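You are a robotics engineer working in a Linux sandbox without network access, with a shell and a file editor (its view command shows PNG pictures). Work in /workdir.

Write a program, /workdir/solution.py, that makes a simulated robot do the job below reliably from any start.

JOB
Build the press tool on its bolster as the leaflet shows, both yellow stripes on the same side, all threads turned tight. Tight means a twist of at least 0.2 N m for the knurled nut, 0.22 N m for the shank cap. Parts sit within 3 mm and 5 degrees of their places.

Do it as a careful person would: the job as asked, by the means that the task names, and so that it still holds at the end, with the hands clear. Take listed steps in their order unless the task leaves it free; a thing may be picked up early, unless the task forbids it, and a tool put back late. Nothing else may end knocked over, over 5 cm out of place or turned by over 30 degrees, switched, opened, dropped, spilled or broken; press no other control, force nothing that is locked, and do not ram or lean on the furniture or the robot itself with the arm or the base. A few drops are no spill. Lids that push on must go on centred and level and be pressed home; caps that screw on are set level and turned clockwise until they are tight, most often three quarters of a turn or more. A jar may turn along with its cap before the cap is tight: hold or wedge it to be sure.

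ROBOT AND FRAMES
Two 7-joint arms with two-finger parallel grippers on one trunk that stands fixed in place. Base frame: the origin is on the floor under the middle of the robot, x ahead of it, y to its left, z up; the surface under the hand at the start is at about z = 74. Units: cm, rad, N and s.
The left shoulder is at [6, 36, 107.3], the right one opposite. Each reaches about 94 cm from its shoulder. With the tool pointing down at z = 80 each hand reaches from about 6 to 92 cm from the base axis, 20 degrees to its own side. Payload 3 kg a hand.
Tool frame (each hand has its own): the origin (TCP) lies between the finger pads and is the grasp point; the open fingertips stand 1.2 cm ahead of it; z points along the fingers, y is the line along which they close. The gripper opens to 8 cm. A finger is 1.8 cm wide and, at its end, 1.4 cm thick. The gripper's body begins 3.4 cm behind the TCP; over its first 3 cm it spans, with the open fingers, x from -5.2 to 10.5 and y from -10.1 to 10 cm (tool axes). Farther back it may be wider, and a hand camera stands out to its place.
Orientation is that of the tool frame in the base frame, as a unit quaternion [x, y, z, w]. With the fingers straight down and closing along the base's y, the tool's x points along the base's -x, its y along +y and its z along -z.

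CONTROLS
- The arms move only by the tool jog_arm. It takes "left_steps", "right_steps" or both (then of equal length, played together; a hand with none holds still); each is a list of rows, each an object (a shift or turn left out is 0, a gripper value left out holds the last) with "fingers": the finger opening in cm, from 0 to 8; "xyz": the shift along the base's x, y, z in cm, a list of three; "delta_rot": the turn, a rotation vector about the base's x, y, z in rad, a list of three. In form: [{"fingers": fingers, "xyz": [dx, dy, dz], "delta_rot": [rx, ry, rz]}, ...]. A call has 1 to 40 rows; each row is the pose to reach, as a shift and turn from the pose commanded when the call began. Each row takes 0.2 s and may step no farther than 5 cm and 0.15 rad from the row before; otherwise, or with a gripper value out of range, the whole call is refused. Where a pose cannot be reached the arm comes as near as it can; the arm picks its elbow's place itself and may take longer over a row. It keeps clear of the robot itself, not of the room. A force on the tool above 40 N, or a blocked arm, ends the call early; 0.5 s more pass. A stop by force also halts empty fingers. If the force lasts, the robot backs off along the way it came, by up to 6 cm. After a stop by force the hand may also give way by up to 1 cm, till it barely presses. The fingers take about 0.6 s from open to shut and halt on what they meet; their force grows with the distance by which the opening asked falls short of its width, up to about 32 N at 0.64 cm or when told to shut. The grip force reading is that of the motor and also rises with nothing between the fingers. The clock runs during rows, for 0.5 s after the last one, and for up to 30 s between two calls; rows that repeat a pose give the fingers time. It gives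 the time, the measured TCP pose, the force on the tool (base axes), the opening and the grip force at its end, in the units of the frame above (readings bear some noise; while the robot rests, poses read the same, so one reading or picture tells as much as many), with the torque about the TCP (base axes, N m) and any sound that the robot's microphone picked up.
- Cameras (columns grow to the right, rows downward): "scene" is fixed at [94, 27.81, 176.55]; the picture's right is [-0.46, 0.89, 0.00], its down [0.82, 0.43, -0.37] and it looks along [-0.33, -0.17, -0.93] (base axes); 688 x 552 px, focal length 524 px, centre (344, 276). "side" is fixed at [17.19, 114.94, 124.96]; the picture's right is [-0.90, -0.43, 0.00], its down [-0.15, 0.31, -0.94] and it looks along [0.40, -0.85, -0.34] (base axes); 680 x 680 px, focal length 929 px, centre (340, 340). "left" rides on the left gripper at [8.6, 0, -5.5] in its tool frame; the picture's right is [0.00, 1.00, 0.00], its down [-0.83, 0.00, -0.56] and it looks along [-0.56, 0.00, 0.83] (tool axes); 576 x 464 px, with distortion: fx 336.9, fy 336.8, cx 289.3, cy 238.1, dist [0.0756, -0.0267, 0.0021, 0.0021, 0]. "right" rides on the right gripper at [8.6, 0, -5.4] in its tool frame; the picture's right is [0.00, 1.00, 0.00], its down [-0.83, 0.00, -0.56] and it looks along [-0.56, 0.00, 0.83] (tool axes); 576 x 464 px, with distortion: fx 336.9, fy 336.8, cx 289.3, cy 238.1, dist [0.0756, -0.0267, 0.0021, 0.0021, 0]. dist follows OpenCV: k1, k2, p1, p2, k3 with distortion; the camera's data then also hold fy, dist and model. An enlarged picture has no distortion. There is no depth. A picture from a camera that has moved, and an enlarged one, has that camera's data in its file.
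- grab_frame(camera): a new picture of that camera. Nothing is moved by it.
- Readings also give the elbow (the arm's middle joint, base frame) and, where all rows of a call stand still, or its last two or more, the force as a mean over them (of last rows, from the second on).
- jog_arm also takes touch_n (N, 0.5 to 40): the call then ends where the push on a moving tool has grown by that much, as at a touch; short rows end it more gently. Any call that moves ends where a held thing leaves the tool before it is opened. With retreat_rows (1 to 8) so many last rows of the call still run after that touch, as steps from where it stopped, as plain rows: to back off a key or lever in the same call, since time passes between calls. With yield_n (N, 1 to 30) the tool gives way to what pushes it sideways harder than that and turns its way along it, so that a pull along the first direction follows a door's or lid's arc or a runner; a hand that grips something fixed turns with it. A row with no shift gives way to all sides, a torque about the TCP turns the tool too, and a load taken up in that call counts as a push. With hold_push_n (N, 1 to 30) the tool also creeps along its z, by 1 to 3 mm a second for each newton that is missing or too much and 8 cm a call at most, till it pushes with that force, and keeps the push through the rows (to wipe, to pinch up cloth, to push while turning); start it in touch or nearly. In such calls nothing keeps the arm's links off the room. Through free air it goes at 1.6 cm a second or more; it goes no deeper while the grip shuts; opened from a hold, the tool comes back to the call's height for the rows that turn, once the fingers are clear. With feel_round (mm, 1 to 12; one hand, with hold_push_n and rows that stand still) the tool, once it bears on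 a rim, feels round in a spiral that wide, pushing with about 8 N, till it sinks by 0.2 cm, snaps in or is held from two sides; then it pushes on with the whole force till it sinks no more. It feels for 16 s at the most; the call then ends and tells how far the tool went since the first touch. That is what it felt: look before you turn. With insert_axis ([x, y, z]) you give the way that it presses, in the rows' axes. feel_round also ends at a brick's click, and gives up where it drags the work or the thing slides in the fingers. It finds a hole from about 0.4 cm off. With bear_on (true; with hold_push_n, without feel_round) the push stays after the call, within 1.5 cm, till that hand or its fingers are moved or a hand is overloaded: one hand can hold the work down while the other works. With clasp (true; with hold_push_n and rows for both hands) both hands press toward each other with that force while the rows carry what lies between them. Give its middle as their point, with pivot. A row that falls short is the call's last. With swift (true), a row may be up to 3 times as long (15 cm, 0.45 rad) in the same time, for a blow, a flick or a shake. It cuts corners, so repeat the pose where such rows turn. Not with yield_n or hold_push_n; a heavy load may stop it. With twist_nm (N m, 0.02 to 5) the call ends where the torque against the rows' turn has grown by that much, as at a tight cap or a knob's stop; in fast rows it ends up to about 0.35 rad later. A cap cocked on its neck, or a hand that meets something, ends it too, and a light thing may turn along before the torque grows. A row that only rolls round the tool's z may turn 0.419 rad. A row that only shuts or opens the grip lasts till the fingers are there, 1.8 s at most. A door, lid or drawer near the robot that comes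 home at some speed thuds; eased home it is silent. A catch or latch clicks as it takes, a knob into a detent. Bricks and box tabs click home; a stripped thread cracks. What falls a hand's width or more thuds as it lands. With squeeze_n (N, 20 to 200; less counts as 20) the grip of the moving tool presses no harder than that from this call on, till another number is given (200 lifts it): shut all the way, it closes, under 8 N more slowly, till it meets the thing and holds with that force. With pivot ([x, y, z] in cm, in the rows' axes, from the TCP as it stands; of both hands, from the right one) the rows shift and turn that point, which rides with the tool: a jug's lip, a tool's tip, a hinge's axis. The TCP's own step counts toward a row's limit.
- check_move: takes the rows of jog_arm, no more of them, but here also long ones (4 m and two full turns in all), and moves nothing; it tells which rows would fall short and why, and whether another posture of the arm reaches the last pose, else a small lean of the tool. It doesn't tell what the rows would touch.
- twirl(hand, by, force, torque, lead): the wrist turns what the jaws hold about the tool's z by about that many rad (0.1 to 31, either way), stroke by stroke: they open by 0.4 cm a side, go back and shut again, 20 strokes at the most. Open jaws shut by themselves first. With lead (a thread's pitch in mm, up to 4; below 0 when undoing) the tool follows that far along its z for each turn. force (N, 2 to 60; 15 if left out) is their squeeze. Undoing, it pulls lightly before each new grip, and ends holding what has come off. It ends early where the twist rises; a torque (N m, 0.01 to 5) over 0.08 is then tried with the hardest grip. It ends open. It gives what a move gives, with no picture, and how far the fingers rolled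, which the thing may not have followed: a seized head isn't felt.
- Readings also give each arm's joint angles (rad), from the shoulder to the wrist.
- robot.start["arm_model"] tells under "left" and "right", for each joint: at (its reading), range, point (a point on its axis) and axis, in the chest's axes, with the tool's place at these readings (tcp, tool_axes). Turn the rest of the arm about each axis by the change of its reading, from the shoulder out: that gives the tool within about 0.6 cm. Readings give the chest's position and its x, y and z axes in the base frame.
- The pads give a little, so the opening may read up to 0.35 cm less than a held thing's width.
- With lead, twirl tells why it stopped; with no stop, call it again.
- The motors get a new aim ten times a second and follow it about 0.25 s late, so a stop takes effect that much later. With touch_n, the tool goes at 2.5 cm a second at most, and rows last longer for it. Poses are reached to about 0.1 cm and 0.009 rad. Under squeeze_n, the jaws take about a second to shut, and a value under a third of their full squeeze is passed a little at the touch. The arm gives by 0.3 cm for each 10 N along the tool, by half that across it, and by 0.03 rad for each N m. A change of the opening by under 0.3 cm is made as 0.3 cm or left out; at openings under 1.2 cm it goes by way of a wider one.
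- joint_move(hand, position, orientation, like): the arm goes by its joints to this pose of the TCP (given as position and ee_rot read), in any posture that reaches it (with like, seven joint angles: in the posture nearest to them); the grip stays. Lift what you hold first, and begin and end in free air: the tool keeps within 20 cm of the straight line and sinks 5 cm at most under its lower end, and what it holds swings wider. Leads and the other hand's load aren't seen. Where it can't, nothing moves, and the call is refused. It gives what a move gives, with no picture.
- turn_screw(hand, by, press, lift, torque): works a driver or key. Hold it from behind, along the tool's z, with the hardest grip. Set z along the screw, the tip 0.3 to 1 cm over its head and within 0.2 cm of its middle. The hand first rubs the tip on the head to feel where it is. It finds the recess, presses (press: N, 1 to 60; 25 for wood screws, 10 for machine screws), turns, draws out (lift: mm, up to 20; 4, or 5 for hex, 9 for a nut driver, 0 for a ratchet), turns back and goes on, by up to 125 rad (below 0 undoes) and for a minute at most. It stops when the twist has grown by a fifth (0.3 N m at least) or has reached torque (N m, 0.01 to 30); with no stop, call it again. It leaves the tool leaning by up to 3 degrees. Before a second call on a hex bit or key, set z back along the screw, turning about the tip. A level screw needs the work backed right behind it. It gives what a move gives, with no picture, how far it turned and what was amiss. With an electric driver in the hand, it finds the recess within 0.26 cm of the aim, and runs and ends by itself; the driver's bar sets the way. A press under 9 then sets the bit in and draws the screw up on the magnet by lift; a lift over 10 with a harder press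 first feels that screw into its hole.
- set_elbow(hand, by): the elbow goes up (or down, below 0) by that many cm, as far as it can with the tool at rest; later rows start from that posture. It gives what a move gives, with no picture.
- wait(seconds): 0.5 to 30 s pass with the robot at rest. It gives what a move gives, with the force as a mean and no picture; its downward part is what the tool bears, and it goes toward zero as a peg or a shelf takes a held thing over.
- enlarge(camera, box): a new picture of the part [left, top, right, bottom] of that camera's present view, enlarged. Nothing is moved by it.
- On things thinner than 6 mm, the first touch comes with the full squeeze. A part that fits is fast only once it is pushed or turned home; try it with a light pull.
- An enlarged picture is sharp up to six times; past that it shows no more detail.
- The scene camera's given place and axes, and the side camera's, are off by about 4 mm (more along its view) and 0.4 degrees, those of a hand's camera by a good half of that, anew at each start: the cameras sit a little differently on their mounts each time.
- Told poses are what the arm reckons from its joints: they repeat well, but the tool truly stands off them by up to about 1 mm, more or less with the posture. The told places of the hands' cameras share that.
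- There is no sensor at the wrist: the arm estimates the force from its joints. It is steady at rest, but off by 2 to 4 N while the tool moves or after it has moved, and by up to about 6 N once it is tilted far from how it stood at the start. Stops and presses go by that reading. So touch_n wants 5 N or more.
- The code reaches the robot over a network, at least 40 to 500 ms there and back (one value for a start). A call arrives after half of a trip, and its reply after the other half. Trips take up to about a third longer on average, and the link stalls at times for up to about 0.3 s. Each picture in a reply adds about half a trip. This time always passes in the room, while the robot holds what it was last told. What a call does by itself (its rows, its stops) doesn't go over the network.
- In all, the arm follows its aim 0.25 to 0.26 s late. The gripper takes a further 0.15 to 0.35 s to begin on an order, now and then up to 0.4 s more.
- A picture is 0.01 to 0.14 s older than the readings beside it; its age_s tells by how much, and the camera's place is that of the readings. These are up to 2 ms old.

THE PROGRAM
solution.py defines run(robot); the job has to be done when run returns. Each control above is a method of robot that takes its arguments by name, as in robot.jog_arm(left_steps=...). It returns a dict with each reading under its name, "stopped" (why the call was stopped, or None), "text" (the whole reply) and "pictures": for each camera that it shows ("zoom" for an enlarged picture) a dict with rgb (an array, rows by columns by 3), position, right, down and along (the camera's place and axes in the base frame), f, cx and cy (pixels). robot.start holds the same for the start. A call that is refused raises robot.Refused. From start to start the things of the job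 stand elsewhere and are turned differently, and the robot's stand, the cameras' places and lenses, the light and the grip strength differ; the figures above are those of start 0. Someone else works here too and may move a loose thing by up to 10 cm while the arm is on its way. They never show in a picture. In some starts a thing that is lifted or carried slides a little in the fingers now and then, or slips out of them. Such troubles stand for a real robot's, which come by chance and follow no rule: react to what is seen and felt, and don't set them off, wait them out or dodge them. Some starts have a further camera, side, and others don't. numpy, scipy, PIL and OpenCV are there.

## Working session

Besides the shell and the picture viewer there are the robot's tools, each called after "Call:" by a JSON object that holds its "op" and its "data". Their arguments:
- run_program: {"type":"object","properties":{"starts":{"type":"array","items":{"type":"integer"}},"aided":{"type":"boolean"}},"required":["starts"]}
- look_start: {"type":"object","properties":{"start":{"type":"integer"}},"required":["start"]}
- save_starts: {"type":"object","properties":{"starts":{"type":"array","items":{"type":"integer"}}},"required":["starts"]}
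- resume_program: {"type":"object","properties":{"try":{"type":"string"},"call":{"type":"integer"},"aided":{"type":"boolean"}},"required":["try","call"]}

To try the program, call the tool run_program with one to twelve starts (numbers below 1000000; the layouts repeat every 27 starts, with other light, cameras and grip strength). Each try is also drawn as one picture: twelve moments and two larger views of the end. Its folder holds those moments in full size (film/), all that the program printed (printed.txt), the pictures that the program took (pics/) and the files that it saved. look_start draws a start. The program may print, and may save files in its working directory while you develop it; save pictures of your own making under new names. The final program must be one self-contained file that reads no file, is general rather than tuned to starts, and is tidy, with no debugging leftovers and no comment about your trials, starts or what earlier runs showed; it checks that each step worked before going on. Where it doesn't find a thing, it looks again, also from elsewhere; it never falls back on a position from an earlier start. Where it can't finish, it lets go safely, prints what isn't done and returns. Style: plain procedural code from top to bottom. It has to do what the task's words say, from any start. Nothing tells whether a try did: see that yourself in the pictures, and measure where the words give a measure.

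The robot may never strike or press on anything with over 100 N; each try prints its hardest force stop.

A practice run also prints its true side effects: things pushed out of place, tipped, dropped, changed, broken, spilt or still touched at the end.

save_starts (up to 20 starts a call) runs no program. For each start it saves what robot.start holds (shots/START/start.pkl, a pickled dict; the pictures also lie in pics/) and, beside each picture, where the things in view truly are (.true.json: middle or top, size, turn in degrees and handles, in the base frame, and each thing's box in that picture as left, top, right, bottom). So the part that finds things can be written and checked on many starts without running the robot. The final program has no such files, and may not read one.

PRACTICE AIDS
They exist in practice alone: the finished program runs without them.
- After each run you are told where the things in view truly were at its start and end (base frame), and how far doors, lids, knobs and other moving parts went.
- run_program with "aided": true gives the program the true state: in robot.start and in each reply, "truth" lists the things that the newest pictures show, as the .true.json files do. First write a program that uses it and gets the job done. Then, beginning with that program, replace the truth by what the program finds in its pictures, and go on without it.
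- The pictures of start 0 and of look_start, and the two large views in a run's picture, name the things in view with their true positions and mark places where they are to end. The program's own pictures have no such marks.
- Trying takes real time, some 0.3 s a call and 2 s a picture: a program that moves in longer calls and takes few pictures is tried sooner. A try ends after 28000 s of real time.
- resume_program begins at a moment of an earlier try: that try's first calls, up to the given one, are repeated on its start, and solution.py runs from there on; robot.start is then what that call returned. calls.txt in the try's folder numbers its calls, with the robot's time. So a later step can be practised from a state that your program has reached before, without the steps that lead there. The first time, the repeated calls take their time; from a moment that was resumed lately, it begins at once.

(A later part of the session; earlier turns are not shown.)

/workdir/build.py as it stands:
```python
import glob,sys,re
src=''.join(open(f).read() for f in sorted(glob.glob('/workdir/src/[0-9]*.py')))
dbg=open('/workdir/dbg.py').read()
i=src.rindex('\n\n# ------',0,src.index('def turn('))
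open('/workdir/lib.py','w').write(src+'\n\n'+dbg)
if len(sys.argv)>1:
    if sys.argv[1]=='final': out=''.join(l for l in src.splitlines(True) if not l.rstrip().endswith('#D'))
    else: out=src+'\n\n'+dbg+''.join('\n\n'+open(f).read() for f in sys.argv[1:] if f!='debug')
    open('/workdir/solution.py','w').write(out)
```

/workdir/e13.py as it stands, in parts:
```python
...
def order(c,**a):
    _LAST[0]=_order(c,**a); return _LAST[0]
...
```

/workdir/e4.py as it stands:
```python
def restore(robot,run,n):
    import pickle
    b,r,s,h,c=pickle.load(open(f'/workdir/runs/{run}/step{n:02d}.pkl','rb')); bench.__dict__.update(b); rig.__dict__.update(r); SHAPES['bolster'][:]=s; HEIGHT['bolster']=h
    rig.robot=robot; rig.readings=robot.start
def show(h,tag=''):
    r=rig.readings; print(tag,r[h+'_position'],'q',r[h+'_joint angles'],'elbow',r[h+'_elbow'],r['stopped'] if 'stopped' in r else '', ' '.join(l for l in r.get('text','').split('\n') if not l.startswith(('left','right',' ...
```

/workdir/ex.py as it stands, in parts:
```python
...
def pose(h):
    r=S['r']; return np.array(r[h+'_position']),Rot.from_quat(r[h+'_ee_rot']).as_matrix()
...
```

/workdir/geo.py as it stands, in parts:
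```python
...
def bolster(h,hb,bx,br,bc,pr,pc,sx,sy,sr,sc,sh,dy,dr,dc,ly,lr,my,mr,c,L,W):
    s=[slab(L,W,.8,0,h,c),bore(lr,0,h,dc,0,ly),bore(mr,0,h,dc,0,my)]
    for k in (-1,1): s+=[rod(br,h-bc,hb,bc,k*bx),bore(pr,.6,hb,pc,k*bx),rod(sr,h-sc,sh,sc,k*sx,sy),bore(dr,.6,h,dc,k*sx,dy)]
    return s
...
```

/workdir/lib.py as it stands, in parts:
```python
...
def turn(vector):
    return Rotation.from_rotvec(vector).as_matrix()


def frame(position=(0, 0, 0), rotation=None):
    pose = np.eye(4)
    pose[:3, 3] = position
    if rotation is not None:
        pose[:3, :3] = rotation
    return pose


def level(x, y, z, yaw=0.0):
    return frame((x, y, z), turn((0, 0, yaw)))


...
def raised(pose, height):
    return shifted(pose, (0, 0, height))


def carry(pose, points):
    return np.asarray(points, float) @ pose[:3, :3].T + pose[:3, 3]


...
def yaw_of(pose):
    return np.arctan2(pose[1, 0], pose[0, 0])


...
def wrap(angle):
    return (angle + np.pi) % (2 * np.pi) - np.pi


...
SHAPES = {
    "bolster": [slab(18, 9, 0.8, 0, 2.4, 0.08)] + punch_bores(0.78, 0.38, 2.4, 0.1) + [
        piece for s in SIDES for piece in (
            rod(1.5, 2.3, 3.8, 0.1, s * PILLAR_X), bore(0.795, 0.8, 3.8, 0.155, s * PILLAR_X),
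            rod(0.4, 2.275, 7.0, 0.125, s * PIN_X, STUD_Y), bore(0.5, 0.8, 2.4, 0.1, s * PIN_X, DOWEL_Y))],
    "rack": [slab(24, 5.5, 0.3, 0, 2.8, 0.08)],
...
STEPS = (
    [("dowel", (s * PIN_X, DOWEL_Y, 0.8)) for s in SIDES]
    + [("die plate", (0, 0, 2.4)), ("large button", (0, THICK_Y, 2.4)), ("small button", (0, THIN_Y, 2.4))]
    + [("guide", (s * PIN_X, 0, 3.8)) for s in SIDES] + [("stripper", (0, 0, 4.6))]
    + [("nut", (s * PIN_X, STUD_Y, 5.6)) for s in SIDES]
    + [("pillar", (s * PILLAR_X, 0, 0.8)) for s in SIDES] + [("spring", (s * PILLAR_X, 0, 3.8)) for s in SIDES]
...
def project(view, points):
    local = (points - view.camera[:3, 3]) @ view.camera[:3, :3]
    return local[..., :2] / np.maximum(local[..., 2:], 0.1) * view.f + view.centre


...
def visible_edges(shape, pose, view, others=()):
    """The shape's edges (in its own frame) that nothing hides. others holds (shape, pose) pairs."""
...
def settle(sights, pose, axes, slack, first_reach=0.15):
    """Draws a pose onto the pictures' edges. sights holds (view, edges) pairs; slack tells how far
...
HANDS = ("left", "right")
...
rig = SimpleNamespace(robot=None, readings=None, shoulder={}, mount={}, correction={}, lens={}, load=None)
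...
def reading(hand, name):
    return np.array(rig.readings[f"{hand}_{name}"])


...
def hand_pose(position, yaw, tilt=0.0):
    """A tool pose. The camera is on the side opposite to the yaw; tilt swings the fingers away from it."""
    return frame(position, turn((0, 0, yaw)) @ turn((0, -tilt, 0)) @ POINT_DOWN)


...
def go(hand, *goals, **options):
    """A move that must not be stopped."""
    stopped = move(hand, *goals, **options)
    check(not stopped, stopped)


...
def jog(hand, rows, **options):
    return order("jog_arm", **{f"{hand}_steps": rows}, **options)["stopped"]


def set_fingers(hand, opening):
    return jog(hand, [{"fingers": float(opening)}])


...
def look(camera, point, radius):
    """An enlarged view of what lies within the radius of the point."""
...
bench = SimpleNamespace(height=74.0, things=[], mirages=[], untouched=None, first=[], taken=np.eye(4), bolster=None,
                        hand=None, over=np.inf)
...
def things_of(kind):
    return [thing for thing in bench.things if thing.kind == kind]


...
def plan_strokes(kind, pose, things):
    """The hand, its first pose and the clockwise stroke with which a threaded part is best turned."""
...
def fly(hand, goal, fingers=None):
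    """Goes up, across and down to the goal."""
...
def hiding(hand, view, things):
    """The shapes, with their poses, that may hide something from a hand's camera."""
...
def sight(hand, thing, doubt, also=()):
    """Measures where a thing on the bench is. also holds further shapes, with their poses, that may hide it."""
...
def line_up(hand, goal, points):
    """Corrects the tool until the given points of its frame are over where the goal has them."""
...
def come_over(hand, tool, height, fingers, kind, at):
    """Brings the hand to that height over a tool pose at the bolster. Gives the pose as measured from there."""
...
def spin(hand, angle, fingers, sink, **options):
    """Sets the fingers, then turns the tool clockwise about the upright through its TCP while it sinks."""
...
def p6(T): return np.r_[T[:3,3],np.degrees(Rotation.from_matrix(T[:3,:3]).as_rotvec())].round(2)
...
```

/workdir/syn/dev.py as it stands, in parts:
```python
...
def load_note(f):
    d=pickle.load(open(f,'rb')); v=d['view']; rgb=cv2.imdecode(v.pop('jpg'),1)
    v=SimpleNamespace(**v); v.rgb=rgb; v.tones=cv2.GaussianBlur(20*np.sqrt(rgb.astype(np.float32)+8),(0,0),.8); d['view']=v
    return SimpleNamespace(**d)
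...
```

```bash
cd /workdir && cat > e14.py <<'E'
def nut_yaw(h,seat):
    T=[t for t in order('grab_frame',camera=h)['truth'] if 'nut' in t['name'] and norm(np.array(t['centre'][:2])-seat[:2,3])<1]
    return int(T[0]['yaw']) if T else None
def ready(robot,run,n=9):
    restore(robot,run,n); bench.bolster=things_of('bolster')[0]
    kind,at=STEPS[n-1]; seat=bench.bolster.pose@level(*at)
    del SHAPES['bolster'][-3:]
    h,tool,stroke=plan_strokes(kind,seat,bench.things); bench.over=0
    tool=come_over(h,tool,3.5,3.65,kind,at); line_up(h,raised(tool,3),[(0,0,0)]); go(h,tool,stride=.5,touch_n=7)
    return h,tool,bench.bolster.pose@level(*at)
def rolls(h,a,n,**o): return jog(h,[{'delta_rot':[0,0,-a*(i+1)/n]} for i in range(n)],**o)
E
cat > e15.py <<'E'
def run(robot):
    h,tool,seat=ready(robot,'055_start49'); op=3.65
    print('start',nut_yaw(h,seat),flush=True)
    def back(T=tool): set_fingers(h,op); go(h,T)
    def trial(name,T,act,n=3):
        back(); spin(h,.6,op,0); spin(h,-.6,0,0); back(T); out=[]
        for i in range(n):
            act(); w=reading(h,'gripper_width'); back(T); out.append(nut_yaw(h,seat))
        print(name,out,'w',w,flush=True)
    sw=lambda:spin(h,2.9,0,0)
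    trial('std',tool,sw)
    for dz in (-.33,.4): trial('dz%.2f'%dz,raised(tool,dz),sw)
    def slow(): set_fingers(h,0); rolls(h,1.2,30)
    trial('slow',tool,slow)
    def fast(): set_fingers(h,0); rolls(h,2.9,7,swift=True)
    trial('fast',raised(tool,-.3),fast)
    for dx in (.3,.6,-.6):
        T=raised(tool,-.25)@frame((dx,0,0))
        def off(): set_fingers(h,0); rolls(h,1.5,12,pivot=(-dx*T[:3,0]).tolist())
        trial('dx%.1f'%dx,T,off)
    for tl in (.1,.25):
        T=tool@frame(rotation=turn((0,tl,0)))
        trial('tilt%.2f'%tl,T,lambda:spin(h,1.5,0,0))
    T=tool@frame(rotation=turn((.08,0,0))); trial('roll.08',T,lambda:spin(h,1.5,0,0))
    trial('twirl',raised(tool,-.25),lambda:order('twirl',hand=h,by=2.5,force=60,torque=1))
    def flying(): jog(h,[{'fingers':0,'delta_rot':[0,0,-2.9*(i+1)/9]} for i in range(9)])
    trial('flying',raised(tool,-.25),flying)
E
python3 build.py e4.py e14.py e15.py
```

```text
(no output)
```

Call:
{"op": "resume_program", "data": {"try": "055_start49", "call": 450, "aided": true}}

```text
start 49: the program ran to its end; ended at 1295 s after 268 calls; force stops 0; side effects: none; picture: runs/057_start49/film.png
truly, at the start (base frame, cm): die set bolster middle [71.4, -3.8, 77.5], turned 99.0 degrees; guide pillar middle [76.8, 32.2, 80.5], turned -92.0 degrees; dowel pin middle [76.5, 23.4, 77.1], turned -92.0 degrees; strip guide middle [59.8, 20.0, 74.4], turned -101.0 degrees; urethane spring middle [50.7, -41.6, 76.5], turned -23.0 degrees; guide pillar middle [76.7, 27.7, 80.5], turned -92.0 degrees; dowel pin middle [76.4, 19.8, 77.1], turned -92.0 degrees; strip guide middle [56.9, -0.9, 74.4], turned -147.0 degrees; urethane spring middle [49.6, -8.8, 76.5], turned -39.0 degrees; die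 plate middle [56.1, 9.6, 74.7], turned 7.0 degrees; stripper plate middle [60.3, -24.9, 74.5], turned -124.0 degrees; punch plate middle [76.5, -33.5, 75.4], turned 180.0 degrees; small die button middle [59.1, -17.3, 74.7], turned 93.0 degrees; thin punch middle [76.3, 16.2, 78.7], turned -92.0 degrees; large die button middle [55.6, 25.3, 74.7], turned 26.0 degrees; thick punch middle [76.2, 12.2, 78.7], turned -92.0 degrees
truly, at the end (base frame, cm): die set bolster middle [67.8, -3.1, 77.5], turned 74.0 degrees; guide pillar middle [76.8, 32.2, 80.5], turned -92.0 degrees; dowel pin middle [68.6, -6.1, 77.1], turned -149.0 degrees; strip guide middle [67.0, -5.7, 78.2], turned 74.0 degrees; urethane spring middle [50.7, -41.6, 76.5], turned -23.0 degrees; guide pillar middle [76.6, 27.7, 80.5], turned -92.0 degrees; dowel pin middle [70.1, -0.9, 77.1], turned 5.0 degrees; strip guide middle [68.5, -0.5, 78.2], turned 74.0 degrees; urethane spring middle [49.6, -8.8, 76.5], turned -39.0 degrees; die plate middle [67.8, -3.1, 77.1], turned 74.0 degrees; stripper plate middle [67.8, -3.1, 79.1], turned 74.0 degrees; punch plate middle [76.5, -33.5, 75.4], turned 180.0 degrees; small die button middle [68.9, -3.4, 77.1], turned 107.0 degrees; thin punch middle [76.3, 16.2, 78.7], turned -92.0 degrees; large die button middle [66.9, -2.8, 77.1], turned -20.0 degrees; thick punch middle [76.2, 12.2, 78.7], turned -92.0 degrees
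start None
std [None, None, None] w 2.42
dz-0.33 [None, None, None] w 2.43
dz0.40 [None, None, None] w 2.41
slow [None, None, None] w 2.44
fast [None, None, None] w 2.46
dx0.3 [None, None, None] w 2.43
dx0.6 [None, None, None] w 0.0
dx-0.6 [None, None, None] w 0.0
tilt0.10 [None, None, None] w 0.0
tilt0.25 [None, None, None] w 0.0
roll.08 [None, None, None] w 0.0
twirl [None, None, None] w 0.0
flying [None, None, None] w 0.0
```

```bash
cd /workdir && python3 - <<'E'
s=open('e14.py').read()
s=s.replace("    return h,tool,bench.bolster.pose@level(*at)\n","""    o=HANDS[h=='left']; cam=rig.lens['scene']['position']; p=things_of('rack')[0].pose[:3,3]
    for k in range(3):
        for c in rig.lens0: n=len(order('grab_frame',camera=c)['truth']); print(c,n,end=' ')
        if nut_yaw(h,seat) is not None: break
        q=p+(np.array(cam)-p)*(.3,.45,.45)[k]; fly(o,hand_pose((q[0]+4,max(q[1],28),q[2]-12),0))
    else: raise Exception('no nut')
    return h,tool,bench.bolster.pose@level(*at)
""").replace("    kind,at=STEPS[n-1]","""    rig.lens0=['scene','left','right']
    with suppress(Exception): order('grab_frame',camera='side'); rig.lens0.append('side')
    kind,at=STEPS[n-1]""")
open('e14.py','w').write(s)
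s=open('e15.py').read()
i=s.index('    for dx in'); j=s.index('    for tl in')
s=s[:i]+s[j:]+s[i:j].replace('(.3,.6,-.6)','(.15,.3)')
open('e15.py','w').write(s)
E
python3 build.py e4.py e14.py e15.py
```

```text
(no output)
```

Call:
{"op": "resume_program", "data": {"try": "055_start49", "call": 450, "aided": true}}

```text
start 49: the program crashed; ended at 830 s after 23 calls; force stops 0; side effects: none; picture: runs/058_start49/film.png
truly, at the start (base frame, cm): die set bolster middle [71.4, -3.8, 77.5], turned 99.0 degrees; guide pillar middle [76.8, 32.2, 80.5], turned -92.0 degrees; dowel pin middle [76.5, 23.4, 77.1], turned -92.0 degrees; strip guide middle [59.8, 20.0, 74.4], turned -101.0 degrees; urethane spring middle [50.7, -41.6, 76.5], turned -23.0 degrees; guide pillar middle [76.7, 27.7, 80.5], turned -92.0 degrees; dowel pin middle [76.4, 19.8, 77.1], turned -92.0 degrees; strip guide middle [56.9, -0.9, 74.4], turned -147.0 degrees; urethane spring middle [49.6, -8.8, 76.5], turned -39.0 degrees; die plate middle [56.1, 9.6, 74.7], turned 7.0 degrees; stripper plate middle [60.3, -24.9, 74.5], turned -124.0 degrees; punch plate middle [76.5, -33.5, 75.4], turned 180.0 degrees; small die button middle [59.1, -17.3, 74.7], turned 93.0 degrees; thin punch middle [76.3, 16.2, 78.7], turned -92.0 degrees; large die button middle [55.6, 25.3, 74.7], turned 26.0 degrees; thick punch middle [76.2, 12.2, 78.7], turned -92.0 degrees
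truly, at the end (base frame, cm): die set bolster middle [71.4, -3.9, 77.5], turned 99.0 degrees; guide pillar middle [76.8, 32.2, 80.5], turned -92.0 degrees; dowel pin middle [73.4, -6.3, 77.1], turned -124.0 degrees; strip guide middle [71.8, -6.5, 78.2], turned 99.0 degrees; urethane spring middle [50.7, -41.6, 76.5], turned -23.0 degrees; guide pillar middle [76.6, 27.7, 80.5], turned -92.0 degrees; dowel pin middle [72.5, -0.9, 77.1], turned 30.0 degrees; strip guide middle [70.9, -1.2, 78.2], turned 99.0 degrees; urethane spring middle [49.6, -8.8, 76.5], turned -39.0 degrees; die plate middle [71.4, -3.9, 77.1], turned 99.0 degrees; stripper plate middle [71.4, -3.9, 79.1], turned 99.0 degrees; punch plate middle [76.5, -33.5, 75.4], turned 180.0 degrees; thin punch middle [76.3, 16.2, 78.7], turned -92.0 degrees; large die button middle [70.4, -4.0, 77.1], turned 5.0 degrees; thick punch middle [76.2, 12.2, 78.7], turned -92.0 degrees; knurled nut middle [51.0, -14.4, 74.8], turned -122.0 degrees
scene 16 left 16 right 16 side 16 scene 16 left 16 right 16 side 16 scene 16 left 16 right 16 side 16 Traceback (most recent call last):
  File "<frozen runpy>", line 203, in _run_module_as_main
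  File "<frozen runpy>", line 88, in _run_code
  File "solution.py", line 1558, in run
    h,tool,seat=ready(robot,'055_start49'); op=3.65
                ~~~~~^^^^^^^^^^^^^^^^^^^^^
  File "solution.py", line 1552, in ready
    else: raise Exception('no nut')
          ^^^^^^^^^^^^^^^^^^^^^^^^^
Exception: no nut
```

```bash
cd /workdir && cat > e14.py <<'E'
_RIB={}
def ribs(view,pose,N=None):
    c=pose[:3,3]; e=view.camera[:3,3]-c; a=np.arctan2(e[1],e[0])+np.radians(np.arange(-50,50.1,.5))
    P=np.array([np.c_[c[0]+1.21*np.cos(a),c[1]+1.21*np.sin(a),np.full(len(a),c[2]+z)] for z in np.linspace(.8,1.45,12)])
    u=project(view,P).astype(np.float32); g=cv2.remap(view.tones,u[...,0],u[...,1],cv2.INTER_LINEAR).mean((0,2)); g=(g-np.polyval(np.polyfit(a-a.mean(),g,3),a-a.mean()))*np.hanning(len(a))
    C={n:(g*np.exp(1j*n*a)).sum() for n in range(14,50)}
    N=N or max(C,key=lambda n:abs(C[n]))
    return N,np.angle(C[N])/N,abs(C[N])
def nut_yaw(h,seat):
    sight(h,bench.bolster,.4,[(SHAPES['nut'],seat)]); seat=bench.bolster.pose@level(*_RIB['at'])
    view=look(h,carry(seat,(0,0,1)),1.8)
    pose=settle([(view,visible_edges(SHAPES['nut'],seat,view,hiding(h,view,[])))],seat,frame(seat[:3,3]),[.1,.1,.001,.001,.001,.001],.12)[0]
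    N,y,amp=ribs(view,pose,_RIB.get('N')); _RIB['N']=N; y-=yaw_of(bench.bolster.pose); _RIB.setdefault('y',y)
    return round(float(-np.degrees(wrap(N*(y-_RIB['y']))/N)),1)
def ready(robot,run,n=9):
    restore(robot,run,n); bench.bolster=things_of('bolster')[0]
    kind,at=STEPS[n-1]; seat=bench.bolster.pose@level(*at); _RIB['at']=at
    del SHAPES['bolster'][-3:]
    h,tool,stroke=plan_strokes(kind,seat,bench.things); bench.over=0
    tool=come_over(h,tool,3.5,3.65,kind,at); line_up(h,raised(tool,3),[(0,0,0)]); go(h,tool,stride=.5,touch_n=7)
    return h,tool,bench.bolster.pose@level(*at)
def rolls(h,a,n,**o): return jog(h,[{'delta_rot':[0,0,-a*(i+1)/n]} for i in range(n)],**o)
E
sed -i "s/act(); w=reading(h,'gripper_width'); back(T); out.append(nut_yaw(h,seat))/act(); w=reading(h,'gripper_width'); back(); out.append(nut_yaw(h,seat)); go(h,T)/; s/print(name,out,'w',w,flush=True)/print(name,out,'w',w,p6(bench.bolster.pose)[[0,1,5]],flush=True)/" e15.py
python3 build.py e4.py e14.py e15.py; python3 - <<'E'
from dev import *
exec(open('e14.py').read())
for f in ('055_start49/n060','055_start49/n067','055_start51/n082','055_start43/n069'):
    d=load_note(f'runs/{f}.pkl'); print(ribs(d.view,d.pose))
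E
```

```text
(33, np.float64(0.01471529228815011), np.float64(770.7610025272629))
(35, np.float64(0.04004079329563894), np.float64(463.83111715435246))
(32, np.float64(0.07380294862043645), np.float64(513.3269257550669))
(32, np.float64(-0.004641907502785348), np.float64(551.8183309585488))
```

Call:
{"op": "resume_program", "data": {"try": "055_start49", "call": 450, "aided": true}}

```text
start 49: the program ran to its end; ended at 1358 s after 319 calls; force stops 0; side effects: none; picture: runs/059_start49/film.png
truly, at the start (base frame, cm): die set bolster middle [71.4, -3.8, 77.5], turned 99.0 degrees; guide pillar middle [76.8, 32.2, 80.5], turned -92.0 degrees; dowel pin middle [76.5, 23.4, 77.1], turned -92.0 degrees; strip guide middle [59.8, 20.0, 74.4], turned -101.0 degrees; urethane spring middle [50.7, -41.6, 76.5], turned -23.0 degrees; guide pillar middle [76.7, 27.7, 80.5], turned -92.0 degrees; dowel pin middle [76.4, 19.8, 77.1], turned -92.0 degrees; strip guide middle [56.9, -0.9, 74.4], turned -147.0 degrees; urethane spring middle [49.6, -8.8, 76.5], turned -39.0 degrees; die plate middle [56.1, 9.6, 74.7], turned 7.0 degrees; stripper plate middle [60.3, -24.9, 74.5], turned -124.0 degrees; punch plate middle [76.5, -33.5, 75.4], turned 180.0 degrees; small die button middle [59.1, -17.3, 74.7], turned 93.0 degrees; thin punch middle [76.3, 16.2, 78.7], turned -92.0 degrees; large die button middle [55.6, 25.3, 74.7], turned 26.0 degrees; thick punch middle [76.2, 12.2, 78.7], turned -92.0 degrees
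truly, at the end (base frame, cm): die set bolster middle [71.4, -3.9, 77.5], turned 99.0 degrees; guide pillar middle [76.8, 32.2, 80.5], turned -92.0 degrees; dowel pin middle [73.4, -6.3, 77.1], turned -124.0 degrees; strip guide middle [71.7, -6.6, 78.2], turned 98.0 degrees; urethane spring middle [50.7, -41.6, 76.5], turned -23.0 degrees; guide pillar middle [76.6, 27.7, 80.5], turned -92.0 degrees; dowel pin middle [72.6, -1.0, 77.1], turned 29.0 degrees; strip guide middle [71.0, -1.2, 78.2], turned 98.0 degrees; urethane spring middle [49.6, -8.8, 76.5], turned -39.0 degrees; die plate middle [71.4, -3.9, 77.1], turned 98.0 degrees; stripper plate middle [71.4, -3.9, 79.1], turned 98.0 degrees; punch plate middle [76.5, -33.5, 75.4], turned 180.0 degrees; thin punch middle [76.3, 16.2, 78.7], turned -92.0 degrees; thick punch middle [76.2, 12.2, 78.7], turned -92.0 degrees; knurled nut middle [51.0, -14.4, 74.8], turned -122.0 degrees; knurled nut middle [71.2, -6.7, 80.4], turned 17.0 degrees
start -0.0
std [1.4, 2.4, 2.7] w 2.42 [71.3  -3.87 98.94]
dz-0.33 [0.6, 0.8, 3.1] w 2.42 [71.29 -3.91 98.84]
dz0.40 [-0.0, 0.2, 0.4] w 2.41 [71.29 -3.92 98.71]
slow [-1.4, -0.8, -0.2] w 2.44 [71.29 -3.89 98.68]
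fast [2.5, 3.7, -5.1] w 2.44 [71.31 -3.91 98.45]
tilt0.10 [-4.7, -4.6, -4.5] w 2.41 [71.32 -3.88 98.48]
tilt0.25 [-4.3, -4.2, -3.9] w 2.41 [71.31 -3.9  98.5 ]
roll.08 [-3.6, -3.7, -3.4] w 2.44 [71.31 -3.89 98.56]
twirl [-4.2, -3.8, -3.7] w 3.83 [71.32 -3.88 98.58]
flying [-3.4, -3.3, -3.0] w 2.46 [71.3  -3.9  98.37]
dx0.1 [-2.9, -2.6, -2.3] w 2.43 [71.29 -3.88 98.34]
dx0.3 [-2.5, -2.4, -2.1] w 2.43 [71.32 -3.9  98.4 ]
```

```bash
cd /workdir; grep "==== step 9" runs/046_start146/log.txt runs/046_start138/log.txt; ls runs/046_start146/step09.pkl; sed -i "s/_RIB={}/_RIB={'N':32}/" e14.py; cat > e15.py <<'E'
def run(robot):
    h,tool,seat=ready(robot,'046_start146'); op=3.65
    print('start',nut_yaw(h,seat),flush=True)
    def back(T=tool): set_fingers(h,op); go(h,T)
    def trial(name,T,act,n=6):
        back(); y=nut_yaw(h,seat)
        for k in range(8):
            back(raised(tool,-.3)); rolls(h,1.24,3); set_fingers(h,0); rolls(h,-1.24,3); back()
            if abs(nut_yaw(h,seat)-y)>1.5: break
        back(T); spin(h,1.3,0,0); back(T); out=[]
        for i in range(n):
            act(); back(); out.append(nut_yaw(h,seat)); go(h,T)
        print(name,'undo',k,out,p6(bench.bolster.pose)[[0,1,5]],flush=True)
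    def fast(): set_fingers(h,0); rolls(h,2.9,7,swift=True)
    def faster(): set_fingers(h,0); rolls(h,2.9,4,swift=True)
    def mid(): set_fingers(h,0); rolls(h,1.75,15)
    def jerky(): set_fingers(h,0); jog(h,[{'delta_rot':[0,0,-.41*(i//2+1)]} for i in range(14)])
    trial('mid',tool,mid); trial('mid deep',raised(tool,-.3),mid)
    trial('fast',tool,fast); trial('fast deep',raised(tool,-.3),fast)
    trial('fast',tool,fast); trial('fast deep',raised(tool,-.3),fast)
    try: trial('faster deep',raised(tool,-.3),faster)
    except robot.Refused as e: print(e)
    for name,fingers,dz in (('free',op,0),('tight',0,0),('tight',0,-.3)):
        th,seq=.1+.18*(fingers==0),[]; back(raised(tool,dz))
        for i in range(20):
            st,a=spin(h,1.0,fingers,0,twist_nm=round(th,3)); seq.append(round(th,2)); th=max(.02,th+(.03 if st else -.03)); back(raised(tool,dz))
        print(name,dz,'median threshold %.2f'%np.mean(seq[3:]),nut_yaw(h,seat),flush=True)
E
python3 build.py e4.py e14.py e15.py
```

```text
runs/046_start146/log.txt:==== step 9 nut t 876.0 call 552
runs/046_start138/log.txt:==== step 9 nut t 761.2 call 498ls: cannot access 'runs/046_start146/step09.pkl': No such file or directory
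```

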